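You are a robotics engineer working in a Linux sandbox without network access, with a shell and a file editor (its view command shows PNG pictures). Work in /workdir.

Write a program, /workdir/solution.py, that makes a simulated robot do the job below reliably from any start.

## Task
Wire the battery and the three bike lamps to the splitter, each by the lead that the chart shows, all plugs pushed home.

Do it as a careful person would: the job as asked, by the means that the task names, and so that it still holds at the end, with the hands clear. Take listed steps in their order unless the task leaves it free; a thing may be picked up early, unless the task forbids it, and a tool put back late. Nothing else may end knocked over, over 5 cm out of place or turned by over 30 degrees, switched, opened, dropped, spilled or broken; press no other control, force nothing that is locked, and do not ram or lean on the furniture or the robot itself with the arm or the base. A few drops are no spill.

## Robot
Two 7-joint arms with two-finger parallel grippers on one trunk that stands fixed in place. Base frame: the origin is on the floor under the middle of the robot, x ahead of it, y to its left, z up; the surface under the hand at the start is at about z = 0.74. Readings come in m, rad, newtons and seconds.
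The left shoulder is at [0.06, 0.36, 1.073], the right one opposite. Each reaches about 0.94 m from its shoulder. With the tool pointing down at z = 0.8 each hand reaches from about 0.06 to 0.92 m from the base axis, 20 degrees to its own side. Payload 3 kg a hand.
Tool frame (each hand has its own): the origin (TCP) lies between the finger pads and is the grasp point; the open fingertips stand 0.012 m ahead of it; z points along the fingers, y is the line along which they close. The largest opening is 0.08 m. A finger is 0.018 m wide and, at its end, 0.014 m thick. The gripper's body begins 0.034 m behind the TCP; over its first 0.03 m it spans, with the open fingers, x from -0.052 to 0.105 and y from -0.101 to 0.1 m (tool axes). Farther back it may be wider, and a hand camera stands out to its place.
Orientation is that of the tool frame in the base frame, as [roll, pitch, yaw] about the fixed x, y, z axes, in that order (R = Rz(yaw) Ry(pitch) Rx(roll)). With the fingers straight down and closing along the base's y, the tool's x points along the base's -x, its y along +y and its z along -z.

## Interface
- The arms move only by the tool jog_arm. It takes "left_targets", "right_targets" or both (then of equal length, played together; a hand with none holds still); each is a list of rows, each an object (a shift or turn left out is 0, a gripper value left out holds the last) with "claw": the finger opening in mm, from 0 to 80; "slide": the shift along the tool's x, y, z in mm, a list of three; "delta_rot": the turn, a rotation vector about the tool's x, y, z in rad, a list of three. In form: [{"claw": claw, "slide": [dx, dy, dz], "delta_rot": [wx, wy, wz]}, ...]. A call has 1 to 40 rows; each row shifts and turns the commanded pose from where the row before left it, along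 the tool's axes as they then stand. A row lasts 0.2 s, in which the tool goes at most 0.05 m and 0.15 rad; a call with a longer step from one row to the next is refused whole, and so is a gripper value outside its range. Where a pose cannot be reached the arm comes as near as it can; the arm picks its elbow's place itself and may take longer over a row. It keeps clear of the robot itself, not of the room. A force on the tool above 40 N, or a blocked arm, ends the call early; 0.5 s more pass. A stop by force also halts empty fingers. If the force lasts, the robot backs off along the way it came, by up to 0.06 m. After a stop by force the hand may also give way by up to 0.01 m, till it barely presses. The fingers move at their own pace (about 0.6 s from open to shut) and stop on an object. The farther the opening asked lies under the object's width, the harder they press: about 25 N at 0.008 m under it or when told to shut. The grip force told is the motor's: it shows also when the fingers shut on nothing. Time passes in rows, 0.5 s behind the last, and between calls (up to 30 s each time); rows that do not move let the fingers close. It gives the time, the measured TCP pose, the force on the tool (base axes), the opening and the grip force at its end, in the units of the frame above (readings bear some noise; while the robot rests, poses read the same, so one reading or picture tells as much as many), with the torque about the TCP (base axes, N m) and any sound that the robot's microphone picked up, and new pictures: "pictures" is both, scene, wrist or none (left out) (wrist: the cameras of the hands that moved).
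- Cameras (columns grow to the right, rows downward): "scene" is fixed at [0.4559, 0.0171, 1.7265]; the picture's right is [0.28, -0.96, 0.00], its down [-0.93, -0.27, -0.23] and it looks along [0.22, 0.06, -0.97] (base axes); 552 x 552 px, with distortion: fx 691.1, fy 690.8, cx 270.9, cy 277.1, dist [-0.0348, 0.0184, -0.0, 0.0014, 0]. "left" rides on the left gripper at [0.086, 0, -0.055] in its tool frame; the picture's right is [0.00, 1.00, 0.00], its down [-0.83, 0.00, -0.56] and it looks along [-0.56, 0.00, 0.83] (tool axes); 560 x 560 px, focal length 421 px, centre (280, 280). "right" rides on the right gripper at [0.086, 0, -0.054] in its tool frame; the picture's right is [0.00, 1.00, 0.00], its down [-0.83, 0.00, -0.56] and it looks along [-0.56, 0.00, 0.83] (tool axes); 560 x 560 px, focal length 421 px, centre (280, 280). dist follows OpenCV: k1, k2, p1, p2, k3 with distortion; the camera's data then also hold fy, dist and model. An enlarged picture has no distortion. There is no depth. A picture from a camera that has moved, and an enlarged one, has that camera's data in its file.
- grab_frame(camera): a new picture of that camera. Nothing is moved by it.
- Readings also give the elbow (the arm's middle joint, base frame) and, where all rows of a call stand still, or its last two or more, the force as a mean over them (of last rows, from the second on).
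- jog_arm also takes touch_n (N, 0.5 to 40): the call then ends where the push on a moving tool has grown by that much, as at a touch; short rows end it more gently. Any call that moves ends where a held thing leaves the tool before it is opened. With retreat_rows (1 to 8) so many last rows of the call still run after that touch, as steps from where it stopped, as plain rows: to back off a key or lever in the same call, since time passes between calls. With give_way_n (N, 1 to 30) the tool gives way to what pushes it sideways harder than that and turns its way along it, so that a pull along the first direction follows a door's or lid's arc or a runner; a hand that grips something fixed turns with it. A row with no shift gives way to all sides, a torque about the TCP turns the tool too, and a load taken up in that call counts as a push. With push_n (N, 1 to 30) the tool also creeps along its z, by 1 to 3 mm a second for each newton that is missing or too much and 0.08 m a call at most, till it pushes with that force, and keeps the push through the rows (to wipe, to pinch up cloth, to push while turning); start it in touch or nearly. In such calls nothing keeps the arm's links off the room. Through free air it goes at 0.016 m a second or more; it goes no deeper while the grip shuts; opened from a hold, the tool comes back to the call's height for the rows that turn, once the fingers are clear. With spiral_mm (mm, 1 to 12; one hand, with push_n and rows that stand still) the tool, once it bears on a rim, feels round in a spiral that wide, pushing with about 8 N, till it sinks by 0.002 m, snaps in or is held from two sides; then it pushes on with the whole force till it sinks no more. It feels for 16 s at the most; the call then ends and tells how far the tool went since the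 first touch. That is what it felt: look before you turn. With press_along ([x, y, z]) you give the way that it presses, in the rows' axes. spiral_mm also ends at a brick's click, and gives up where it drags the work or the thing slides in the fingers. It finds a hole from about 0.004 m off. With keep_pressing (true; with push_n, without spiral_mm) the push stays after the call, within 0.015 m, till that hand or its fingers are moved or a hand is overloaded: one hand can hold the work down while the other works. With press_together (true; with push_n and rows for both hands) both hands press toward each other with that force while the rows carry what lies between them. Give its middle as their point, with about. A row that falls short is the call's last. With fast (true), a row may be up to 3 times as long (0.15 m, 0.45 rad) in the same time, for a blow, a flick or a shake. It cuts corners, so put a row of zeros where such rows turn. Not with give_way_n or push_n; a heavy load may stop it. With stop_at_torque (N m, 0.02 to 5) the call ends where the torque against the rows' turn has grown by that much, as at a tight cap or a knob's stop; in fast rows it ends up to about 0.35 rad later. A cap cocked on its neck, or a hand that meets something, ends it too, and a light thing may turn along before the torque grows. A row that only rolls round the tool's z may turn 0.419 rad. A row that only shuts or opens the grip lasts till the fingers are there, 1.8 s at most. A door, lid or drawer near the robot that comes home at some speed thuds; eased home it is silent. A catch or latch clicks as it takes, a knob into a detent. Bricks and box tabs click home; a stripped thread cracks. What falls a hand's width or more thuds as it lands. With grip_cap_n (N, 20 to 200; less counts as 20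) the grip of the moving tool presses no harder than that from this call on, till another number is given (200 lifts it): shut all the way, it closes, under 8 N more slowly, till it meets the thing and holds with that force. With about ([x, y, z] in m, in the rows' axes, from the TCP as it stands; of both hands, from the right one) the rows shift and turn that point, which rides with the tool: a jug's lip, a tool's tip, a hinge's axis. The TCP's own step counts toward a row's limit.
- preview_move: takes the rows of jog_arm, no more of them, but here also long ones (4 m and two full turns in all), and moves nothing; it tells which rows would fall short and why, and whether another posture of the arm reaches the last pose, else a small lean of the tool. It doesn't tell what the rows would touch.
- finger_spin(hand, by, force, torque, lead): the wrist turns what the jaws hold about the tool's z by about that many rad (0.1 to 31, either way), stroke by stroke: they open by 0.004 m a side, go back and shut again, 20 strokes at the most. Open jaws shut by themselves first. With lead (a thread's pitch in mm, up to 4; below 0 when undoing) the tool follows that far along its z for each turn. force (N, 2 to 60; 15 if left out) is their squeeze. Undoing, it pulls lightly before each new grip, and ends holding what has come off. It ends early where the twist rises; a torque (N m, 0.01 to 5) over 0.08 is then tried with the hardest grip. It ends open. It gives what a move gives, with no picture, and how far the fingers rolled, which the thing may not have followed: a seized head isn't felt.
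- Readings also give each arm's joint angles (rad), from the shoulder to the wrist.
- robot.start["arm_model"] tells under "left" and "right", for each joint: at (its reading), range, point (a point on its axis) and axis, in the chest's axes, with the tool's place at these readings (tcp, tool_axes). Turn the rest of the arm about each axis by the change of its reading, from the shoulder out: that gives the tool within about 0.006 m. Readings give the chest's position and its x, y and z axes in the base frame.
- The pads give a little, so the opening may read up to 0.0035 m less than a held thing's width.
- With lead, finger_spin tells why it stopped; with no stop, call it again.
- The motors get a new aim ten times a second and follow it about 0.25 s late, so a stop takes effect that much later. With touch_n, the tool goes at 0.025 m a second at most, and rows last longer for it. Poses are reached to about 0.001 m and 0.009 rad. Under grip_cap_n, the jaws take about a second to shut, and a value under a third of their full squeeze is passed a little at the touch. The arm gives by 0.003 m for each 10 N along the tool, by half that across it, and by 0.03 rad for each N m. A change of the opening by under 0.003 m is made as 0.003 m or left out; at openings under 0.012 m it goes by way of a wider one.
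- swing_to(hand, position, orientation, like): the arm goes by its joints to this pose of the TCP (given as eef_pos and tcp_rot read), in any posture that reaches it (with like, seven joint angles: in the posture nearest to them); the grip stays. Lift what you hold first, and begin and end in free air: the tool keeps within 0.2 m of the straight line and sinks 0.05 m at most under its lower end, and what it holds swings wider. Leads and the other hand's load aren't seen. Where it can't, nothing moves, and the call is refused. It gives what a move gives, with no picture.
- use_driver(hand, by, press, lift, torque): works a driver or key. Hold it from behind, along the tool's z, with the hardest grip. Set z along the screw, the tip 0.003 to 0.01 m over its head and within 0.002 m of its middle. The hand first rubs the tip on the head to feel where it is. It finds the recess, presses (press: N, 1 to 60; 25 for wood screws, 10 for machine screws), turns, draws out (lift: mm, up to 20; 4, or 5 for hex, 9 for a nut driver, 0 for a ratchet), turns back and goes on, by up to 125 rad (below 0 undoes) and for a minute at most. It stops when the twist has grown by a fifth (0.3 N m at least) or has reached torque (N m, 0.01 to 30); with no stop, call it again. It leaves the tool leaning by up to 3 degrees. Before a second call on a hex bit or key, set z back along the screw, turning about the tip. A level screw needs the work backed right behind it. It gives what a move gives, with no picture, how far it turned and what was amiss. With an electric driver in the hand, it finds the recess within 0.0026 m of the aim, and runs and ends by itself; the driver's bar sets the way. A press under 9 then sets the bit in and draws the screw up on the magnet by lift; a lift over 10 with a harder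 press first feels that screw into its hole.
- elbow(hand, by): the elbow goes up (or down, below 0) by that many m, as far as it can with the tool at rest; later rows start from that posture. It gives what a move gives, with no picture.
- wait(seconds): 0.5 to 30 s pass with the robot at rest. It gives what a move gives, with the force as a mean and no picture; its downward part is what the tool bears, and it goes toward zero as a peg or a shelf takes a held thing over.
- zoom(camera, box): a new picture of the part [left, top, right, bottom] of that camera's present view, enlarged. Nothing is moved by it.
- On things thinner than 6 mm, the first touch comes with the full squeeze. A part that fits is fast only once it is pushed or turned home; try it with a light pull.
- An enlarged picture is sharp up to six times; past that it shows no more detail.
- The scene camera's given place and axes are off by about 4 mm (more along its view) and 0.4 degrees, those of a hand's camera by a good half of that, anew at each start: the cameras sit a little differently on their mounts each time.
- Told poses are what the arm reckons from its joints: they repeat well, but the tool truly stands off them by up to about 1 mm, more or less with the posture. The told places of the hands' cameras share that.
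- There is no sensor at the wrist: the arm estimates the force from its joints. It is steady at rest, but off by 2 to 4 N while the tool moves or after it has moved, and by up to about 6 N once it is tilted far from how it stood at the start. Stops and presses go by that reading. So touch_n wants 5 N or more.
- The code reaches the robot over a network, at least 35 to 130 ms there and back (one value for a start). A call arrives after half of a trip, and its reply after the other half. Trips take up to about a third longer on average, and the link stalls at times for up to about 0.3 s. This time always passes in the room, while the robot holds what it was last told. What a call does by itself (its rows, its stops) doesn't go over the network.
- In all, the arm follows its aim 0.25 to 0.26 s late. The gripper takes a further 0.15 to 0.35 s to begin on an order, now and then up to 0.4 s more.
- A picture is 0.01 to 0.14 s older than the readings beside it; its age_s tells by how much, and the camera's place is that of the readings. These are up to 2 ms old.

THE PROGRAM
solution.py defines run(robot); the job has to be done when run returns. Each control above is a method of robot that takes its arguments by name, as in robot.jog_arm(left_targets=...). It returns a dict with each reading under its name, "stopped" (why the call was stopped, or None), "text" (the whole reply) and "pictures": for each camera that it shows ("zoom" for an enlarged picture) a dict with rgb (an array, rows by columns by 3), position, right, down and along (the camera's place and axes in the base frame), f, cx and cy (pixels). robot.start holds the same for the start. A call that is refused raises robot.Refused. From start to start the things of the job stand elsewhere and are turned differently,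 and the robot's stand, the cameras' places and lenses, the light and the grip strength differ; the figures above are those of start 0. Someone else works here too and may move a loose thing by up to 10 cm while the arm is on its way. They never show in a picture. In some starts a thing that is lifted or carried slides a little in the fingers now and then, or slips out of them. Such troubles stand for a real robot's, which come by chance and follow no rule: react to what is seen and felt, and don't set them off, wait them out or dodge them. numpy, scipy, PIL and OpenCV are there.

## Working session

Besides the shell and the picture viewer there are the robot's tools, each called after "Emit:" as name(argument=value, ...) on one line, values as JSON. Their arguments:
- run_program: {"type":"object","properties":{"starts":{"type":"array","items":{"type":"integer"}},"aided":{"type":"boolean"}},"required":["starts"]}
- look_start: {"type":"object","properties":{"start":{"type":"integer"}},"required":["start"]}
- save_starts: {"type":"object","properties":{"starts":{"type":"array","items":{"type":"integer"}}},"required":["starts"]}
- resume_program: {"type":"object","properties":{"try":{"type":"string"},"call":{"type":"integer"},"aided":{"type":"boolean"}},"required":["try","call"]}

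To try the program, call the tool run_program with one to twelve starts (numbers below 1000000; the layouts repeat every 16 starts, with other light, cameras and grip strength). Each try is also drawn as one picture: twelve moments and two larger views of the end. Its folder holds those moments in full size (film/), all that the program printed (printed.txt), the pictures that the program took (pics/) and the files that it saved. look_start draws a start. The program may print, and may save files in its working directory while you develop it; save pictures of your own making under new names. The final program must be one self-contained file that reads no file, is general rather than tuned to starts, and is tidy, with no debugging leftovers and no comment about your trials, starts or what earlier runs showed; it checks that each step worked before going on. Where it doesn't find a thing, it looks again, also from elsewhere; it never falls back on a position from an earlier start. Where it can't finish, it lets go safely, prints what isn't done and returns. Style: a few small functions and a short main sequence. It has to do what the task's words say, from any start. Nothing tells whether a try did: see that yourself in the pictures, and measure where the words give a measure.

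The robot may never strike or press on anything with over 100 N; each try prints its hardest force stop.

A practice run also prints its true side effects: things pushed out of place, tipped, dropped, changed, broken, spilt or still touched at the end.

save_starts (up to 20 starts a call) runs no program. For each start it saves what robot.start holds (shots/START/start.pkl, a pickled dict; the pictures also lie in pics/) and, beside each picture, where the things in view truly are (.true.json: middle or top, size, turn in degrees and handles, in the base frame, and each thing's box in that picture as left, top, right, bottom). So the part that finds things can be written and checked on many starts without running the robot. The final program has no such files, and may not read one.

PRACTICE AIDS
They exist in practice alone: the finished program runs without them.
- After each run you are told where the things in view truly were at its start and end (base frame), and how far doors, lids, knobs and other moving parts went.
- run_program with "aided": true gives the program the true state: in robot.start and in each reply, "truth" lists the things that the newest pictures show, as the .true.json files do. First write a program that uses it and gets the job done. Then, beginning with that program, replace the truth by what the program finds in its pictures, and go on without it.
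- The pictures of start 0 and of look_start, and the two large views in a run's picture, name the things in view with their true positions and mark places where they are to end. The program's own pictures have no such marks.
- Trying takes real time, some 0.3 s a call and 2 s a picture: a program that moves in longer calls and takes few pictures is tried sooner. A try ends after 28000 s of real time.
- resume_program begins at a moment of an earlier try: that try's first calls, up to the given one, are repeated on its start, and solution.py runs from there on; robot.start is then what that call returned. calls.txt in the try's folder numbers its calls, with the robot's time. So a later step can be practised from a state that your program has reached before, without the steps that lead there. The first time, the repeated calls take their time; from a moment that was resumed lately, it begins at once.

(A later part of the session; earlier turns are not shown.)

```bash
cd /workdir && sed -n 420,880p dev/main.py
```

```text
    masks = {hand: view.masks(arms.table_colour[hand]) for hand, view in views.items()}
    flat = {hand: {name: views[hand].sample(mask, GRID) for name, mask in masks[hand].items()} for hand in SIDE}
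    by_left = np.isnan(flat['right']['table']) | (GRID[..., 1] > 0) & ~np.isnan(flat['left']['table'])
    joined = {name: np.where(by_left, flat['left'][name], flat['right'][name]) > 0.5 for name in flat['left']}
    top = table_top(joined['table'])
    inner = ndimage.binary_erosion(top, iterations=4, border_value=1)
    plugs = {colour: distinct(fit for hand in SIDE for fit in loose_plugs(views[hand], masks[hand], colour, top))
             for colour in CHART}
    seated = {name for colour, names in CHART.items() for name in names
              if any(sits_in(views[hand], masks[hand][colour], name) for hand in SIDE)}
    paint = {colour: without_specks(joined[colour] & inner) for colour in CHART}
    clutter = ~joined['table'] & inner
    cables = [flat & ~ndimage.binary_dilation(thick_parts(flat, 7), iterations=2) for flat in paint.values()]
    bulky = thick_parts(clutter & ~np.any(cables, axis=0), 11)
    return Table(plugs, seated, paint, clutter, bulky, GRID[top & (abs(GRID[..., 1]) < 0.01), 0].min())


def survey(arms):
    """What lies where now. Looks again where a plug is missing; the cable's end stands in for one that stays hidden."""
    for nudge in (0, 0.03):
        table = look_down(arms, nudge)
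        if arms.plugged <= table.seated and all(
                len(table.plugs[colour]) >= len(set(CHART[colour]) - arms.plugged) for colour in CHART):
            break
        note('look again')
    arms.plugged &= table.seated
    for colour, plugs in table.plugs.items():
        cells, loose = GRID[table.paint[colour]], len(set(CHART[colour]) - arms.plugged)
        while len(plugs) < loose and len(cells):
            ends = [plug.at for plug in plugs] + [socket(name) for name in arms.plugged & set(CHART[colour])]
            apart = np.min([np.linalg.norm(cells - end, axis=1) for end in ends or [cells.mean(axis=0)]], axis=0)
            plugs.append(Plug(colour, cells[apart.argmax()], None))
        plugs[:] = sorted(plugs[:loose], key=lambda plug: plug.at[1])
    note('table', table)
    return table


# ---------------------------------------------------------------- choosing moves

def socket(name):
    return np.array([0, SOCKETS[name], SOCKET_Z])


def patch(at, heading, along, across, step=0.001):
    """Points, so far apart, of a rectangle that lies at this place and heading."""
    local = lattice(*(np.linspace(low, high, 1 + round((high - low) / step)) for low, high in (along, across)))
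    return at[:2] + local @ np.array([direction(heading)[:2], direction(heading + np.pi / 2)[:2]])


def covered(flat, points):
    """How many of the points fall on set cells of a map."""
    return int(ndimage.map_coordinates(flat.view(np.uint8), (points - GRID[0, 0, :2]).T * 1000, order=0).sum())


def hand_fits(arms, pose):
    """Whether the upright hand's body and camera, down at the table, miss the units and the plugs in them."""
    body = np.vstack([patch(pose, pose[3], (-0.032, 0.032), (-0.104, 0.104), 0.01),
                      patch(pose, pose[3], (-0.106, 0.053), (-0.03, 0.03), 0.01)])
    return body[:, 0].max() < -0.003 and not any(
        np.any((body[:, 0] > -0.036) & (abs(body[:, 1] - SOCKETS[name]) < 0.012)) for name in arms.plugged)


def clear_of_board(arms, pose):
    """The pose, drawn back as far as the hand needs to fit there."""
    while not hand_fits(arms, pose):
        pose = pose - (0.005, 0, 0, 0, 0)
    return pose


def crowding(table, colour, at, heading, radius):
    """How many square millimetres of other cables, and of bulkier things, lie under or between the open fingers."""
    near, far = radius + 0.0035, radius + FINGER_ROOM + 0.0145
    beside = np.vstack([patch(at, heading, (-0.01, 0.01), across) for across in ((near, far), (-far, -near))])
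    between = patch(at, heading, (-0.01, 0.01), (-radius - 0.003, radius + 0.003))
    others = sum(covered(flat, between) for other, flat in table.paint.items() if other != colour)
    return max(covered(table.clutter, beside) + others - 8, 0), max(covered(table.bulky, beside) - 4, 0)


def grips(arms, table, skill, plug, goal, at, heading, radius, cost):
    """The ways to grip across the lead at this spot and take it to the goal."""
    for skew in np.radians([0, 10, -10, 20, -20]):
        if hand_fits(arms, np.r_[at, heading + skew]):
            cables, bulk = crowding(table, plug.colour, at, heading + skew, radius)
            hindrance = (0.003 if skill is carry_cable else 0.0006) * cables + 0.005 * bulk + 0.08 * abs(skew)
            for hand, side in SIDE.items():
                yaw, stretch = wrist_yaw(hand, heading + skew), arms.stretch(hand, at, goal)
                if stretch < REACH and -3.75 < side * yaw < 1.85:
                    pose = np.r_[at[:2], FINGERTIP, yaw, 0]
                    yield Move(cost + hindrance + 0.01 * stretch, skill, hand, pose, plug, goal)


def plug_grips(arms, table, skill, plug, goal):
    if plug.heading is not None:
        at = plug.at - 0.002 * direction(plug.heading)
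        yield from grips(arms, table, skill, plug, goal, at, plug.heading, PLUG_RADIUS, 0)


def cable_spots(arms, table, plug):
    """Places where the plug's cable lies on the table, each with the heading toward the plug."""
    cells = GRID[table.paint[plug.colour]]
    ends = [(other.at, 0.035) for other in table.plugs[plug.colour] if other.heading is not None]
    ends += [(socket(name), 0.13) for name in arms.plugged & set(CHART[plug.colour])]
    for cell in cells[np.unique(np.round(cells / 0.008), axis=0, return_index=True)[1]]:
        near = cells[np.linalg.norm(cells - cell, axis=1) < 0.011]
        if len(near) > 50 and all(np.linalg.norm(cell - end) > distance for end, distance in ends):
            at = near.mean(axis=0)
            axis = np.linalg.svd(near - at, full_matrices=False)[2][0]
            axis *= np.sign(axis @ (plug.at - at))
            yield at, np.arctan2(axis[1], axis[0])


def rakes(arms, table, plug, at, radius, cost):
    """The ways to set shut fingers down between the board and this spot of the lead, and draw it forward."""
    goal = np.array([-0.135 if arms.plugged else -0.11, 0.93 * at[1], 0])
    wired = [flat for colour, flat in table.paint.items() if arms.plugged & set(CHART[colour])]
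    for behind in (0.022, 0.016, 0.012, 0.009, 0.006):
        start = np.array([min(at[0] + radius + behind, -0.0205), at[1], 0])
        if goal[0] < at[0] - 0.005 and start[0] - at[0] > 0.003 and at[1] < 0.28 and (
                start[0] < -0.075 or all(abs(SOCKETS[name] - at[1]) > 0.12 for name in arms.plugged)):
            under = covered(table.clutter, patch(start, 0, (-0.005, 0.009), (-0.015, 0.015)))
            depth = 0.005 if start[0] > -0.045 else 0.011
            under += covered(table.bulky, patch(start, 0, (-depth, 0.01), (-0.018, 0.018)))
            track = patch(start, 0, (goal[0] - start[0] - 0.01, 0), (-0.016, 0.016))
            snagged = sum(covered(flat, track) for flat in wired)
            hand = min(SIDE, key=lambda hand: arms.stretch(hand, start))
            yield Move(cost + 0.003 * max(under - 8, 0) + 0.001 * snagged + 0.5 * abs(0.016 - behind), rake, hand,
                       np.r_[start, 0, 0], plug, goal)


def moves(arms, table, plug, place):
    """All moves that get a plug to, or nearer to, this place."""
    yield from plug_grips(arms, table, carry_plug, plug, place)
    if plug.heading is not None:
        yield from rakes(arms, table, plug, plug.at - 0.008 * direction(plug.heading), PLUG_RADIUS, 0.08)
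    for at, heading in cable_spots(arms, table, plug):
        distance = np.linalg.norm(at - plug.at)
        bend = max(0.85 - direction(heading) @ (plug.at - at) / max(distance, 0.001), 0)
        yield from grips(arms, table, carry_cable, plug, place, at, heading, CABLE_RADIUS, 0.03 + distance + 0.4 * bend)
        yield from rakes(arms, table, plug, at, CABLE_RADIUS, 0.08 + distance)


def cheapest(arms, options):
    """The best move or None, where each earlier move of its kind at the same spot counts against it."""
    def repeats(move):
        return sum(old.skill is move.skill and np.linalg.norm((old.pose - move.pose)[:2]) < 0.015 for old in arms.tried)

    return min(options, key=lambda move: move.cost + 0.06 * repeats(move), default=None)


# ---------------------------------------------------------------- handling the leads

def rake(arms, move):
    """Draws what lies in front of the move's spot away from the board with shut fingers.

    Near the board the hand leans back to miss the units; it stands up as it goes, so that nothing wedges under it.
    """
    def on_table(x, y, lift):
        tilt = np.interp(x, (-0.062, -0.042, -0.024), (0, 0.24, 0.43))
        return np.array([x, y, FINGERTIP * np.cos(tilt) + 0.009 * np.sin(tilt) + lift, 0, tilt])

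    hand, start = move.hand, move.pose[:2]
    arms.move({hand: [on_table(*start, 0.1), on_table(*start, 0.016)], **aside(hand)}, opening=0)
    above = arms.lower(hand, on_table(*start, 0), 0.004)
    note('above', above)
    if above > 0.007:
        raise Trouble('the fingers came down on something')
    way = np.linspace(start, move.goal[:2], 12)
    lifts = np.interp(range(len(way)), (0, 2), (above, min(above, 0.0007))) + 0.0012
    arms.move({hand: [on_table(*spot, lift) for spot, lift in zip(way, lifts)]
               + [on_table(*way[-1] + (0.006, 0), lift) for lift in (0.004, 0.025, 0.05)]}, step=0.03)


def hover(arms, move, radius, look=False):
    arms.move({move.hand: [raised(move.pose, 0.108), raised(move.pose, 0.053)], **aside(move.hand)},
              opening=2 * (radius + FINGER_ROOM), look=look)


def holds(arms, hand, radius):
    return -0.0036 < arms.gap(hand) - 2 * radius < 0.001


def pinch(arms, hand, pose, radius, beyond=0.0):
    """Comes down to the pose, or feels for the table beyond it, and shuts on something of that radius."""
    arms.move({hand: [raised(pose, 0.013)]}, step=0.02)
    above = arms.lower(hand, pose, beyond)
    note('above', above)
    if above > max(radius - 0.002, 0.002):
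        raise Trouble('the fingers came down on something')
    arms.grip(hand, 0)
    note('gap', arms.gap(hand))
    if not holds(arms, hand, radius):
        raise Trouble('the grip missed')


def pick_plug(arms, move):
    """Looks at the plug from close by and grips it; gives where its middle should then sit, in the tool's axes."""
    hand, plug = move.hand, move.plug
    hover(arms, move, PLUG_RADIUS, look=True)
    view = arms.view(hand)
    seen, score = fit_plug(view, view.masks(arms.table_colour[hand]), plug.colour, plug.at, [plug.heading], (0, 0.25))
    shift, turn = (seen.at - plug.at)[:2], seen.heading - plug.heading
    note('hover', (seen.at - plug.at) * 1000, np.degrees(turn), score)
    if score < 0.5 or np.linalg.norm(shift) > 0.006 or abs(turn) > 0.2:
        raise Trouble('the plug is no longer there')
    pinch(arms, hand, move.pose + np.r_[shift, 0.002, turn, 0], PLUG_RADIUS)
    pose = arms.pose(hand)
    return (seen.at - pose[:3]) @ tool_axes(pose[3], 0) * (1, 0, 1)


def within_reach(arms, path, colour, length):
    """The path, drawn in where a lead of this length that is plugged in at its other end would go taut."""
    path = np.array(path, float)
    for name in arms.plugged & set(CHART[colour]):
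        mouth = socket(name) - (0.04, 0, 0)
        away = path[:, :3] - mouth
        path[:, :3] = mouth + away * np.minimum(1, max(length - 0.07, 0.1) / np.linalg.norm(away, axis=1))[:, None]
    return path


def let_go(arms, hand):
    arms.grip(hand, max(arms.gap(hand) + 0.008, 0.014))
    pose = arms.pose(hand)
    arms.move({hand: [at_height(pose, max(pose[2], 0.11))]})


def lay_down(arms, move, overhang):
    """Lays the held lead down so that its plug, overhang beyond the fingers, points outward at the goal."""
    hand, (x, y, _) = move.hand, move.goal
    side, height = np.sign(y), 0.055 + min(overhang, 0.1)
    above = np.array([x, y - side * min(overhang, 0.025), height, wrist_yaw(hand, side * np.pi / 2), 0])
    down = np.array([x, y - side * overhang, FINGERTIP + 0.003, above[3], 0])
    lifted = at_height(arms.pose(hand), height)
    path = within_reach(arms, [lifted, above, down], move.plug.colour, LEAD_LENGTH - overhang)
    path[1:, 0] += clear_of_board(arms, path[-1])[0] - path[-1, 0]
    arms.move({hand: [*path[:-1], at_height(path[-1], 0.028)]}, step=0.025)
    arms.lower(hand, path[-1])
    let_go(arms, hand)


def carry_plug(arms, move):
    pick_plug(arms, move)
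    lay_down(arms, move, 0)


def carry_cable(arms, move):
    hover(arms, move, CABLE_RADIUS)
    pinch(arms, move.hand, move.pose, CABLE_RADIUS, 0.004)
    lay_down(arms, move, np.linalg.norm((move.pose[:3] - move.plug.at)[:2]))


def on_seated_plug(y):
    return np.array([-PLUG_HALF - 0.003, y, SOCKET_Z + 0.007, 0, 0])


def press_tight(arms, hand):
    """Presses a plug that has snapped in from fresh, level grips, which free it of any cant, until it gives no more."""
    for _ in range(3):
        arms.grip(hand, 0.018)
        arms.move({hand: [on_seated_plug(arms.pose(hand)[1])]})
        arms.grip(hand, 0)
        start = arms.pose(hand)
        if not holds(arms, hand, PLUG_RADIUS):
            raise Trouble('the plug did not stay in its socket')
        arms.jog({hand: arms.rows(hand, [start + (0.012, 0, 0, 0, 0)], 0.0007)}, touch_n=16)
        note('tight', (arms.pose(hand) - start) * 1000, str(arms.reply['stopped'])[28:70])
        if arms.pose(hand)[0] < start[0] + 0.0008:
            break


def press_again(arms, name):
    """Makes sure of a seated plug, which the work on later leads may have tugged at; leaves one that lies covered."""
    hand, y = arms.seats[name]
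    pose = on_seated_plug(y)
    note('again', name)
    with suppress(Trouble):
        arms.move({hand: [raised(pose, 0.06), raised(pose, 0.03)], **aside(hand)}, opening=0.02)
        if arms.lower(hand, pose) < 0.002:
            press_tight(arms, hand)
    let_go(arms, hand)


def aim(arms, hand, name, grasp):
    """The pose that holds the plug level with its pin just before the socket, by the hand's picture of both."""
    if not holds(arms, hand, PLUG_RADIUS):
        raise Trouble('the plug slid out of the grip')
    note('expected', grasp * 1000)
    grasp, tilt = held_plug(arms, hand, grasp)
    offset, score = fit_rings(arms.view(hand), np.zeros(4), [SOCKETS[name]], (0, 0.3, 0.3, 0))
    note('ring', name, offset[1:3] * 1000, score, 'held', grasp * 1000, np.degrees(tilt))
    middle = socket(name) + (-PLUG_HALF - PIN - 0.003, offset[1] if score > 0.2 else 0, 0.0007)
    return np.r_[middle - tool_axes(0, tilt) @ grasp, 0, tilt]


def push_home(arms, hand, name, grasp, before):
    """Pushes the held plug in until it snaps. One that sticks is drawn back to the pose before and aimed anew."""
    for force in (24, 26, 28):
        ready = aim(arms, hand, name, grasp)
        arms.move({hand: [ready]}, step=0.01)
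        arms.jog({hand: [{}] * 3}, push_n=force, spiral_mm=6, press_along=tool_axes(*ready[3:])[0].tolist())
        note('pushed', force, (arms.pose(hand) - ready) * 1000, 'snap' in arms.reply['text'], str(arms.reply['stopped'])[30:70])
        if 'snap' in arms.reply['text']:
            return
        arms.move({hand: [ready - (0.005, 0, 0, 0, 0), before]}, step=0.004, look=True)
    raise Trouble(f'the plug did not go into {name}')


def plug_in(arms, move):
    """Brings a plug before the socket at the goal and pushes it home."""
    hand, name = move.hand, min(SOCKETS, key=lambda name: abs(SOCKETS[name] - move.goal[1]))
    grasp, before = pick_plug(arms, move), np.r_[move.goal + (-0.045, 0, 0.008), 0, 0]
    start = arms.pose(hand)
    turned = np.array([max(start[0] - 0.01, -0.14), 0.75 * start[1] + 0.25 * before[1], 0.12, 0.3 * start[3], 0])
    way = [at_height(start, 0.055), turned, before + (-0.012, 0, 0.05, 0, 0)] if move.plug.at[2] < SOCKET_Z else []
    arms.move({hand: within_reach(arms, [*way, before], move.plug.colour, LEAD_LENGTH)}, step=0.025, look=True)
    push_home(arms, hand, name, grasp, before)
    arms.seats[name] = hand, arms.pose(hand)[1]
    press_tight(arms, hand)
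    arms.plugged.add(name)
    let_go(arms, hand)


def shed(arms, hand):
    """Sweeps the open fingers to and fro just above the leads, which strips off a cable that hangs over a pad."""
    y = np.clip(arms.pose(hand)[1], -0.1, 0.1)
    sweep = ((0, 0.11), (0, 0.03), (0.08, 0.03), (-0.08, 0.03), (-0.04, 0.03), (-0.04, 0.11))
    arms.move({hand: [(-0.17, y + by, z, 0, 0) for by, z in sweep]}, step=0.03, opening=0.06)


def recover(arms):
    """Sets down what a hand still holds, away from the board, opens the hands and lifts them."""
    for hand in SIDE:
        pose, shut, empty = arms.pose(hand), arms.reply[hand + '_grasp_force'] > 5, arms.gap(hand) < 0.001
        with suppress(Trouble):
            if shut and not empty and pose[2] > 0.022:
                pose = clear_of_board(arms, np.r_[min(pose[0], -0.115), pose[1:]])
                arms.move({hand: [at_height(pose, max(pose[2], 0.06)), at_height(pose, 0.028)]}, step=0.02)
                arms.lower(hand, at_height(pose, FINGERTIP + 0.003))
        with suppress(Trouble):
            if pose[2] < 0.2:
                let_go(arms, hand)
                if shut and empty:
                    shed(arms, hand)


def attempt(arms, move):
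    """Makes the move, and looks at what came of it."""
    note('move', move)
    arms.tried.append(move)
    arms.unwind(move.hand)
    try:
        move.skill(arms, move)
    except Trouble as trouble:
        note('trouble', trouble)
        print('Trying again:', trouble)
        recover(arms)
    return survey(arms)


# ---------------------------------------------------------------- the job

def lane_moves(arms, table, colour, lane, rank):
    """Moves for those plugs of a lead that are not yet in its lane. The lead of rank 0 need only be within grasp."""
    plugs = table.plugs[colour]
    for plug, other, side in zip(plugs, plugs[::-1], (-1, 1)):
        end = LEAD_LENGTH / 2 + side * lane[1]
        straight = side * other.at[1] + np.sqrt(max(LEAD_LENGTH ** 2 - (other.at[0] - lane[0]) ** 2, 0)) - 0.005
        place = np.array([lane[0], side * np.clip(straight, end, 0.245), PLUG_RADIUS])
        ready = abs(plug.at[0] - lane[0]) < 0.016 and end - 0.018 < side * plug.at[1] < abs(place[1]) + 0.018
        if rank == 0 and plug.at[0] > lane[0] - 0.016:
            ready = any(ready or move.cost < EASY for move in plug_grips(arms, table, plug_in, plug, place))
        if not ready:
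            for move in moves(arms, table, plug, place):
                yield move._replace(cost=move.cost - 0.07 * rank + 0.1 * plug.at[0])


def lay_out(arms):
    """Spreads the leads in lanes clear of the board; gives the colours, the nearest lane first, and the table.

    The lanes are staggered, so that no two plugs lie side by side and the front lead sticks out toward its unit.
    """
    table = survey(arms)
    order = sorted(CHART, key=lambda colour: -GRID[table.paint[colour]][:, 0].mean())
    stagger = 0.024 * np.sign(SOCKETS[CHART[order[-1]][1]]) * np.array([-1, 1, -1, 1])
    lanes = np.c_[np.linspace(-0.121, max(table.front + 0.034, -0.26), len(order)), stagger]
    for _ in range(26):
        move = cheapest(arms, (move for rank, (colour, lane) in enumerate(zip(order, lanes))
                               for move in lane_moves(arms, table, colour, lane, rank)))
        if move is None:
            break
        table = attempt(arms, move)
    return order, table


def open_place(arms, table, colour, side, target):
    """A place on this side that is clear of the other leads, and from where one hand reaches the target."""
    others = np.any([flat for other, flat in table.paint.items() if other != colour], axis=0)
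    room = np.minimum(ndimage.distance_transform_edt(~others) / 1000, 0.04)
    x, y = GRID[..., 0], side * GRID[..., 1]
    too_far = np.min([arms.stretch(hand, GRID, target) for hand in SIDE], axis=0) > REACH - 0.015
    allowed = (x < -0.145) & (x > table.front + 0.034) & (y > 0.1) & (y < 0.245)
    return GRID[allowed][(room - 0.1 * np.hypot(x + 0.15, y - 0.2) - too_far)[allowed].argmax()]


def rescues(arms, table):
    """Moves, given priority, that fetch plugs back from the table's front edge."""
    for colour, plugs in table.plugs.items():
        for plug in plugs:
            if plug.at[0] < table.front + 0.016:
                place = open_place(arms, table, colour, np.sign(plug.at[1]), plug.at)
                yield from (move._replace(cost=move.cost - 0.15) for move in moves(arms, table, plug, place))


def wiring_move(arms, table, colour):
    """The next move for a lead: its far end goes into the splitter, then its near end into the battery or lamp."""
    free = [name for name in CHART[colour] if name not in arms.plugged]
    if not free or not table.plugs[colour]:
        return None
    if free[0] in table.seated:  # in its socket, but it has not snapped home
        plug = Plug(colour, socket(free[0]) - (PLUG_HALF + 0.004, 0, 0), 0.0)
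        pose = np.r_[plug.at + (-0.002, 0, FINGERTIP - PLUG_RADIUS), 0, 0]
        return Move(0, plug_in, min(SIDE, key=lambda hand: arms.stretch(hand, plug.at)), pose, plug, socket(free[0]))
    side = np.sign(SOCKETS[CHART[colour][1]]) * (-1 if len(free) == 2 else 1)
    plug = max(table.plugs[colour], key=lambda plug: side * plug.at[1])
    direct = [move._replace(cost=move.cost - EASY) for move in plug_grips(arms, table, plug_in, plug, socket(free[0]))]
    place = open_place(arms, table, colour, side, socket(free[0]))
    return cheapest(arms, [*direct, *moves(arms, table, plug, place), *rescues(arms, table)])


def wire_lead(arms, table, colour):
    for _ in range(14):
        move = wiring_move(arms, table, colour)
        if move is None:
            break
        table = attempt(arms, move)
    return table


def wire(arms, order, table):
    """Plugs the leads in, in this order, and makes sure of all plugs; what is then not home is taken up again."""
    for _ in range(3):
        for colour in order:
            table = wire_lead(arms, table, colour)
        for name in sorted(arms.plugged, key=arms.seats.get):
            press_again(arms, name)
        table = survey(arms)
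        if not any(table.plugs.values()):
            break


def run(robot):
    arms = Arms(robot)
    try:
        find_board(arms)
        wire(arms, *lay_out(arms))
    except Trouble as trouble:
        print('Stopped:', trouble)
        recover(arms)
    missing = [name for name in SOCKETS if name not in arms.plugged]
    print('Not plugged in: ' + ', '.join(missing) if missing else 'All eight plugs are home.')
```

```bash
cd /workdir && sed -n 120,300p runs/052_start114/notes.txt; cat runs/052_start114/printed.txt; cat dev/dbg.py; cat dev/surveys.py
```

```text
[493s #204] ring HELMET [ 0.5 -0.3] 0.5113 held [-0.8  0.   7. ] -0.2989
[499s #206] pushed 24 [ 14.8   0.4  -0.6   2.4 -34.8] True  it sank and bears again, or is held fro
[505s #210] tight [ 0.1 -0.1  0.1  1.  -7. ] ): the force on the tool changed by as muc
[510s #213] map 21 r(-71,-14,130) w(-239,-228,-71)
[510s #213] move plug_in R c=-0.04 w(-239,-228,-71) at(-240,-226,-71) to(0,-212)
[513s #214] hover [ 0.2 -0.9  0. ] 0.9567 0.9496
[518s #216] above -0.0005
[519s #217] gap 0.0117
[523s #218] expected [-1.4  0.   7. ]
[523s #218] ring helmet lamp [ 0.5 -0.4] 0.3776 held [-1.2  0.   7. ] 0.5368
[528s #220] pushed 24 [ 13.2   0.1  -0.3   7.1 -35.4] True  it sank and bears again, or is held fro
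[533s #224] tight [ 0.   0.1  0.1  2.  -7. ] ): the force on the tool changed by as muc
[538s #227] map 22 r(-71,-15,130)
[538s #227] again TAIL
[551s #233] tight [ 0.1 -0.   0.  -1.2 -2. ] ): the force on the tool changed by as muc
[553s #235] again tail lamp
[565s #241] tight [ 0.1  0.1  0.1 -2.  -5. ] : the force on the tool changed by as much
[567s #243] again helmet lamp
[580s #249] tight [ 0.1  0.1  0.1  0.  -5. ] ): the force on the tool changed by as muc
[582s #251] again bar lamp
[593s #257] tight [ 0.3  0.1  0.1  2.2 -5. ] ): the force on the tool changed by as muc
[596s #259] again BAR
[607s #265] tight [ 0.1 -0.   0.1  0.  -7. ] ): the force on the tool changed by as muc
[609s #267] again HELMET
[620s #273] tight [ 0.1  0.4  0.2  2.  -9. ] ): the force on the tool changed by as muc
[622s #275] again IN
[633s #281] tight [0.3 0.1 0.  3.  0. ] d): the force on the tool changed by as mu
[638s #284] map 23 r(-79,-18,133)
[638s #284] again TAIL
[651s #290] tight [ 0.   0.   0.1 -0.  -7. ] : the force on the tool changed by as much
[653s #292] again tail lamp
[664s #298] tight [ 0.2  0.1  0.1 -2.1 -9. ] : the force on the tool changed by as much
[666s #300] again helmet lamp
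[678s #306] tight [ 0.1 -0.   0.2  0.1 -9. ] ): the force on the tool changed by as muc
[681s #308] again bar lamp
[692s #314] tight [ 0.5 -0.2  0.  -0.  -3. ] d): the force on the tool changed by as mu
[695s #316] again BAR
[707s #322] tight [ 0.1  0.1  0.1 -2.  -6. ] ): the force on the tool changed by as muc
[709s #324] again HELMET
[719s #330] tight [ 0.1  0.2  0.1 -0.  -3. ] ): the force on the tool changed by as muc
[722s #332] again IN
[732s #338] tight [ 0.3  0.2 -0.1 -3.   1. ] ): the force on the tool changed by as muc
[738s #341] map 24 r(-78,-17,134)
[738s #341] again TAIL
[752s #347] tight [ 0.2  0.1  0.1  1.  -9. ] ): the force on the tool changed by as muc
[754s #349] again tail lamp
[765s #355] tight [ 0.1 -0.1  0.1  0.  -4. ] : the force on the tool changed by as much
[767s #357] again helmet lamp
[780s #363] tight [ 0.1  0.1  0.2 -0.  -9. ] ): the force on the tool changed by as muc
[783s #365] again bar lamp
[794s #371] tight [0.2 0.1 0.  0.  0. ] ): the force on the tool changed by as muc
[796s #373] again BAR
[808s #379] tight [0.  0.1 0.  0.  0. ] ): the force on the tool changed by as muc
[810s #381] again HELMET
[821s #387] tight [ 0.1 -0.1  0.2  2.  -8. ] d): the force on the tool changed by as mu
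[823s #389] again IN
[835s #395] tight [ 0.1 -0.1  0.1  1.9 -5. ] ): the force on the tool changed by as muc
[841s #398] map 25 r(-78,-17,133)
Trying again: the fingers came down on something
Not plugged in: battery

# ---- development wrapper
import pickle as _pickle, traceback as _tb
np.set_printoptions(precision=4, suppress=True, linewidth=200)
_S = {'t': 0, 'n': 0, 'k': 0}
_LOG = []
def _p(p): return f"{p.colour[0]}({p.at[0]*1000:.0f},{p.at[1]*1000:.0f}," + ('?)' if p.heading is None else f"{(np.degrees(p.heading)+180)%360-180:.0f})")
def note(*words):
    if words[0] == 'cover' and (words[3] > 0.85 if words[2] else words[3] < 0.3): return
    if words[0] == 'move':
        m = words[1]
        words = ('move', m.skill.__name__, m.hand[0].upper(), f"c={m.cost:.2f}", _p(m.plug), f"at({m.pose[0]*1000:.0f},{m.pose[1]*1000:.0f},{np.degrees(m.pose[3]):.0f}) to({m.goal[0]*1000:.0f},{m.goal[1]*1000:.0f})")
    words = [f"{w:.4f}" if isinstance(w, (float, np.floating)) else np.round(w, 1) if isinstance(w, np.ndarray) and words[0] != 'board' else w for w in words]
    if words[0] == 'table':
        t = words[1]
        im = np.full(t.clutter.shape + (3,), (60, 100, 60), np.uint8); im[t.clutter] = (20, 20, 20)
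        for c, v in (('red', (0, 0, 255)), ('yellow', (0, 230, 255)), ('blue', (255, 120, 0)), ('white', (255, 255, 255))): im[t.paint[c]] = v
        for ps in t.plugs.values():
            for p in ps:
                a = ((p.at - GRID[0, 0])[:2] * 1000)[::-1]; b = a + (30 * direction(p.heading)[1::-1] if p.heading is not None else 9)
                cv2.line(im, tuple(map(int, a)), tuple(map(int, b)), (255, 0, 255), 1)
        im = im[::-1, ::-1].copy()[:300, 100:840]
        cv2.imwrite(f"map{_S['k']:02d}.png", im)
        words = ('map', _S['k'], ' '.join(_p(p) for ps in t.plugs.values() for p in ps))
        _S['k'] += 1
    with open('notes.txt', 'a') as f: print(f"[{_S['t']:.0f}s #{_S['n']}]", *words, file=f)
class _Spy:
    def __init__(self, robot): self._r = robot; self.start = robot.start; self.Refused = robot.Refused
    def __getattr__(self, name):
        def call(**kw):
            r = getattr(self._r, name)(**kw)
            _S['n'] += 1; _S['t'] = r.get('t', _S['t'])
            _LOG.append((name, kw, {k: (v if k != 'pictures' else {c: {a: b for a, b in p.items() if a != 'rgb'} for c, p in (v or {}).items()}) for k, v in r.items()}))
            return r
        return call
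_run, _init = run, Arms.__init__
def _keep(self, robot): _init(self, robot); _S['arms'] = self
Arms.__init__ = _keep
def run(robot):
    try: _run(_Spy(robot))
    except Exception: note(_tb.format_exc()); print('CRASH', _tb.format_exc()[-300:])
    a = _S['arms']
    _pickle.dump({'log': _LOG, 'origin': a.origin, 'axes': a.axes, 'shift': a.shift, 'table_colour': a.table_colour}, open('log.pkl', 'wb'))
# montage of the survey pictures (both hands, stitched) of a run without logs: run from to step
import sys,glob,json,os,cv2,numpy as np
d=sys.argv[1]; out=[]
fs=sorted(glob.glob(d+'/pics/*_left.json'),key=lambda f:int(os.path.basename(f).split('_')[0]))
for f in fs:
    n=int(os.path.basename(f).split('_')[0]); r=f.replace('_left','_right')
    if n<3 or not os.path.exists(r): continue
    a,b=json.load(open(f)),json.load(open(r))
    if min(a['position'][2],b['position'][2])<1.0 or abs(a['position'][0]-b['position'][0])>0.01 or a['position'][1]-b['position'][1]>0.39: continue
    ims=[cv2.imread(x[:-5]+'.png')[::-1,::-1] for x in (f,r)]
    im=np.hstack([ims[0][150:,140:500],ims[1][150:,60:450]]); im=cv2.resize(im,None,fx=0.55,fy=0.55,interpolation=cv2.INTER_AREA)
    out.append((n,im))
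print(len(out),[n for n,_ in out])
a,b=int(sys.argv[2]),int(sys.argv[3]); sel=[]
for k,(n,im) in list(enumerate(out))[a:b]:
    cv2.putText(im,f'{k}',(4,16),0,0.55,(255,255,255),2); sel.append(cv2.copyMakeBorder(im,1,1,1,1,0))
while len(sel)%4: sel.append(sel[0]*0)
cv2.imwrite('/tmp/m.png',np.vstack([np.hstack(sel[i:i+4]) for i in range(0,len(sel),4)]))
```

View /workdir/runs/052_start114/film.png

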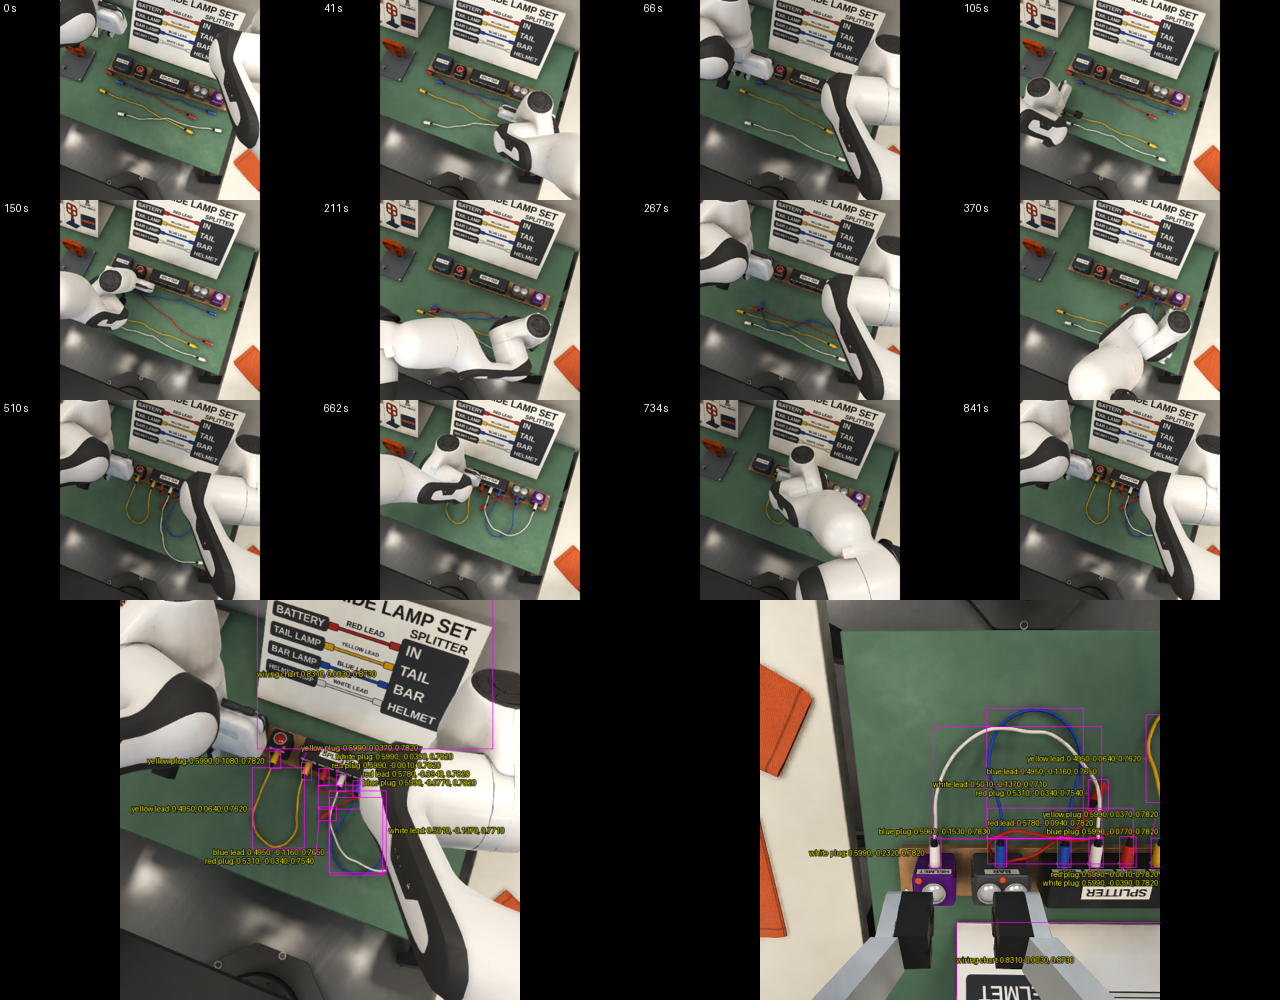

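```bash
cd /workdir && python dev/surveys.py runs/052_start114 6 22 && cp /tmp/m.png /tmp/m1.png
```

```text
26 [3, 16, 23, 35, 48, 61, 68, 80, 87, 100, 112, 123, 129, 140, 156, 173, 181, 193, 211, 226, 241, 256, 271, 332, 392, 451]
```

View /tmp/m1.png

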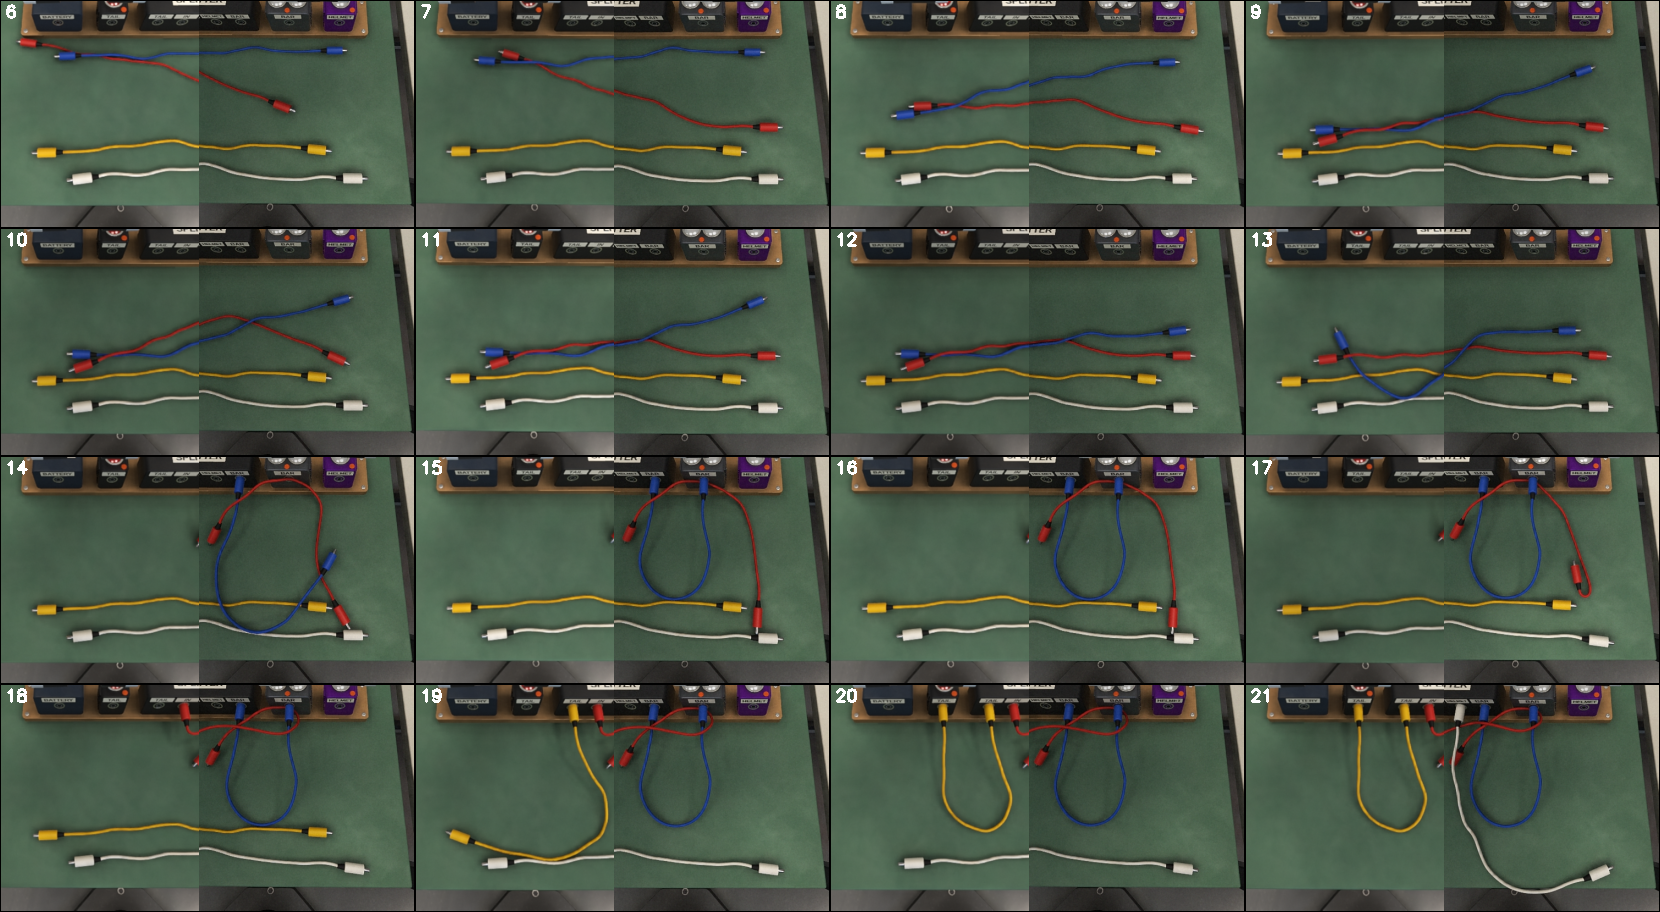

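```bash
cd /workdir && head -30 runs/052_start114/calls.txt | cut -c1-200; ls runs/052_start114/pics | head -20; diff dev/main.py dev/main_drawout.py
```

```text
1 1.9 s jog_arm
2 4.6 s jog_arm
3 6.5 s jog_arm
4 12.4 s jog_arm
5 13.4 s jog_arm
6 16.5 s jog_arm
7 17.7 s jog_arm
8 19.6 s jog_arm
9 22.6 s jog_arm
10 24.0 s jog_arm
11 25.4 s jog_arm
12 28.4 s jog_arm
13 33.0 s jog_arm
14 37.2 s jog_arm
15 38.0 s jog_arm
16 41.5 s jog_arm
17 44.0 s jog_arm
18 49.6 s jog_arm
19 50.6 s jog_arm
20 53.8 s jog_arm
21 54.9 s jog_arm
22 57.3 s jog_arm
23 60.2 s jog_arm
24 61.7 s jog_arm
25 62.8 s jog_arm
26 65.7 s jog_arm
27 70.7 s jog_arm
28 71.7 s jog_arm
29 74.6 s jog_arm
30 75.8 s jog_arm
000_left.json
000_left.png
000_right.json
000_right.png
000_scene.json
000_scene.png
001_left.json
001_left.png
001_right.json
001_right.png
002_left.json
002_left.png
002_right.json
002_right.png
003_left.json
003_left.png
003_right.json
003_right.png
005_left.json
005_left.png
24c24
< FINGERTIP, FINGER_ROOM, REACH = 0.012, 0.004, 0.79
---
> FINGERTIP, FINGER_ROOM, REACH, HIGH_REACH = 0.012, 0.004, 0.79, 0.72
324,327c324
<     """The plug of this colour near that place, and how well it fits (0 to 1).
< 
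<     Its cable may hold it nose down, and other leads may hide parts of it, which then count for half.
<     """
---
>     """The plug of this colour near that place, and how well it fits (0 to 1). Its cable may hold it nose down."""
329,331c326
<     others = cv2.dilate(sum(masks[name] for name in CHART if name != colour), None) * (1 - masks[colour])
<     paint, filled, black = (cv2.GaussianBlur(mask, (0, 0), blur) for mask in
<                             (masks[colour], masks[colour] + others / 2, np.maximum(masks['black'], others / 2)))
---
>     paint, black = (cv2.GaussianBlur(masks[name], (0, 0), blur) for name in (colour, 'black'))
338,339c333
<         inside = view.sample(filled, outline(view.eye, middle, axis, -band))
<         outside = view.sample(paint, outline(view.eye, middle, axis, band))
---
>         inside, outside = (view.sample(paint, outline(view.eye, middle, axis, grow)) for grow in (-band, band))
374,377c368,370
< def loose_plugs(view, masks, colour, top):
<     """Fits a plug wherever this colour, together with what lies across it, is too thick for a cable."""
<     own, bare = (view.sample(masks[name], GRID) > 0.5 for name in (colour, 'table'))
<     cores, count = ndimage.label(ndimage.distance_transform_edt(top & ~bare & ~thick_parts(~own, 9)) > 4.2)
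---
> def loose_plugs(view, masks, colour, flat):
>     """Fits a plug wherever the flat map of this colour is too thick for a cable."""
>     cores, count = ndimage.label(ndimage.distance_transform_edt(flat) > 4.2)
426c419,420
<     plugs = {colour: distinct(fit for hand in SIDE for fit in loose_plugs(views[hand], masks[hand], colour, top))
---
>     plugs = {colour: distinct(fit for hand in SIDE for fit in
>                               loose_plugs(views[hand], masks[hand], colour, (flat[hand][colour] > 0.5) & top))
560a555,562
> def unburying_moves(arms, table, plug, other, place):
>     """Moves that get a plug which lies under another lead to this place, at best by drawing on its other plug."""
>     for move in plug_grips(arms, table, draw_out, other, place - (0, np.sign(place[1]) * LEAD_LENGTH, 0)):
>         if arms.stretch(move.hand, other.at, over_far_end(move)[:3]) < HIGH_REACH:
>             yield move._replace(cost=move.cost + 0.05)
>     yield from (move._replace(cost=move.cost + 0.15) for move in moves(arms, table, plug, place))
> 
> 
651c653
<     lifted = at_height(arms.pose(hand), height)
---
>     lifted = at_height(arms.pose(hand), max(arms.pose(hand)[2], height))
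663a666,680
> def over_far_end(move):
>     """The pose that lets the move's lead hang free over the far end of its lane."""
>     x, y, _ = move.goal
>     side = np.sign(y)
>     return np.array([x, y - side * (LEAD_LENGTH - 0.03), LEAD_LENGTH + 0.02, wrist_yaw(move.hand, side * np.pi / 2), 0])
> 
> 
> def draw_out(arms, move):
>     """Lifts a lead right up by one plug, which draws its other end out from under the rest, and lays it down anew."""
>     pick_plug(arms, move)
>     far = over_far_end(move)
>     arms.move({move.hand: [at_height(arms.pose(move.hand), far[2]), far]}, step=0.02)
>     lay_down(arms, move, 0)
> 
> 
790,792c807,812
<         if not ready:
<             for move in moves(arms, table, plug, place):
<                 yield move._replace(cost=move.cost - 0.07 * rank + 0.1 * plug.at[0])
---
>         if plug.heading is None:
>             options = unburying_moves(arms, table, plug, other, place)
>         else:
>             options = [] if ready else moves(arms, table, plug, place)
>         for move in options:
>             yield move._replace(cost=move.cost - 0.07 * rank + 0.1 * plug.at[0])
```

```bash
cd /workdir && cat dev/off.py dev/cov.py dev/cov2.py dev/rl.py dev/layonly.py dev/build.py dev/sum.sh; nproc
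```

```text
# offline perception on the pictures of a run without logs
import json, cv2, numpy as np, sys
sys.path.insert(0, '/workdir/dev')
import main as M
def picture(f):
    j = json.load(open(f + '.json')); j = {k: np.array(v) if isinstance(v, list) else v for k, v in j.items()}
    j['rgb'] = cv2.imread(f + '.png')[..., ::-1].copy(); return j
def view(f, origin): return M.View(picture(f), np.array(origin), np.eye(3), np.zeros(3))
# scores of plug fits in the survey pictures, with and without closing the paint map
import sys, glob, os, json, pickle; sys.path.insert(0, 'dev')
from off import *
import main_v4 as OLD
from multiprocessing import Pool
from scipy import ndimage
def origin_of(d):
    # the first survey's camera poses tell the board's frame
    fs = sorted(glob.glob(d + '/pics/*_left.json'))
    for f in fs[3:]:
        a, b = json.load(open(f)), json.load(open(f.replace('_left', '_right')))
        if abs(a['position'][1] - b['position'][1] - 0.36) < 0.006 and a['position'][2] > 1.05:
            m = (np.array(a['position']) + b['position']) / 2
            return np.array([m[0] + 0.1935, m[1], 0.74])
def job(a):
    d, f, o = a; res = []
    for hand in ('left', 'right'):
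        v = view(f.replace('_left', '_' + hand)[:-5], o); m = v.masks(v.table_colour())
        green = v.sample(m['table'], M.GRID) > 0.5; top = M.table_top(green)
        for c in M.CHART:
            flat = (v.sample(m[c], M.GRID) > 0.5) & top
            shut = cv2.morphologyEx(flat.view(np.uint8), cv2.MORPH_CLOSE, cv2.getStructuringElement(cv2.MORPH_ELLIPSE, (9, 9))) > 0
            res.append((hand, c, [(p.at, p.heading, s) for p, s in OLD.loose_plugs(v, m, c, flat)], [(p.at, p.heading, s) for p, s in M.loose_plugs(v, m, c, top)]))
    return f, res
if __name__ == '__main__':
    jobs = []
    for d in sys.argv[2:]:
        o = origin_of(d)
        for f in sorted(glob.glob(d + '/pics/*_left.json'))[3:]:
            r = f.replace('_left', '_right')
            if not os.path.exists(r): continue
            a, b = json.load(open(f)), json.load(open(r))
            if min(a['position'][2], b['position'][2]) > 1.05 and abs(a['position'][0] - b['position'][0]) < 0.01: jobs.append((d, f, o))
    print(len(jobs))
    with Pool(os.cpu_count()) as p: out = p.map(job, jobs, 4)
    pickle.dump((jobs, out), open(sys.argv[1], 'wb'))
import sys, pickle; sys.path.insert(0, 'dev')
from off import *
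jobs, out = pickle.load(open('/tmp/cov.pkl', 'rb')); tiles = []
for (d, f, o), (_, res) in zip(jobs, out):
    for c in M.CHART:
        old = [x for h, cc, a, b in res if cc == c for x in a if x[2] > 0.5]
        new = [(h,) + x for h, cc, a, b in res if cc == c for x in b]
        for x in old:
            if not any(np.linalg.norm(x[0] - y[1]) < 0.002 and y[3] > 0.5 for y in new): print('LOST', f[5:], c, x)
        for h, at, hd, s in new:
            if s > 0.25 and not any(np.linalg.norm(at - x[0]) < 0.012 for x in old):
                v = view(f.replace('_left', '_' + h)[:-5], o)
                px = lambda p: (lambda l: v.centre + v.f * l[:2] / l[2])((p - v.eye) @ v.axes.T)
                cx = px(at); im = cv2.warpAffine(v.rgb[..., ::-1].astype(np.uint8), np.array([[2.2, 0, 80 - 2.2 * cx[0]], [0, 2.2, 55 - 2.2 * cx[1]]]), (160, 110))
                for q in M.outline(v.eye, at, M.direction(hd), 0.0007): cv2.circle(im, tuple(((px(q) - cx) * 2.2 + (80, 55)).astype(int)), 1, (255, 0, 255), -1)
                im = im[::-1, ::-1].copy(); cv2.putText(im, f"{s:.2f} {c[0]} {d.split('start')[1]}/{f[-13:-10]}{h[0]}", (2, 12), 0, 0.42, (255, 255, 255), 1); tiles.append((s, im))
tiles.sort(key=lambda t: -t[0]); print(len(tiles)); t = [x[1] for x in tiles[:80]]
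while len(t) % 8: t.append(t[0] * 0)
cv2.imwrite('/tmp/m.png', np.vstack([np.hstack(t[i:i + 8]) for i in range(0, len(t), 8)]))
# load runs offline
import pickle,glob,json,os,cv2,numpy as np
def load(d):
    D=pickle.load(open(d+'/log.pkl','rb'))
    idx={}
    for f in glob.glob(d+'/pics/*.json'):
        if 'true' in f: continue
        j=json.load(open(f)); cam=f.split('_')[-1][:-5]
        if 'position' in j: idx.setdefault(cam,[]).append((int(os.path.basename(f).split('_')[0]),np.array(j['position']),f[:-5]+'.png'))
    for cam in idx: idx[cam].sort(key=lambda e:e[0])
    ptr={c:1 if c!='zoom' else 0 for c in idx}
    for n,kw,r in D['log']:
        for cam,p in (r.get('pictures') or {}).items():
            if cam not in idx: continue
            k=ptr[cam]
            while k<len(idx[cam]) and np.linalg.norm(idx[cam][k][1]-p['position'])>3e-4: k+=1
            if k<len(idx[cam]): p['file']=idx[cam][k][2]; ptr[cam]=k+1
    return D
def pic(p):
    q=dict(p); q['rgb']=cv2.imread(p['file'])[...,::-1].copy(); return q

def _run(robot):
    arms = Arms(robot)
    arms.jog({h: [{'claw': 80}, {}, {}] for h in SIDE}, pictures='wrist')
    find_board(arms)
    lay_out(arms)
# final build: main.py without the notes
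import re
s=open('dev/main.py').read()
s=s.replace("def note(*words):\n    pass\n\n\n","")
s=re.sub(r"(?m)^ +note\(.*\)\n","",s)
assert 'note' not in s
open('solution.py','w').write(s); compile(s,'solution.py','exec')
#!/bin/bash
for d in "$@"; do echo "== $d $(grep -o 'move [a-z_]*' $d/notes.txt | sort | uniq -c | awk '{printf "%s:%s ", $3,$1}')"; grep -E 'trouble|look again|cover|\?\)|Traceback|pushed 30|pushed.*False' $d/notes.txt | cut -c1-170; done
2
```

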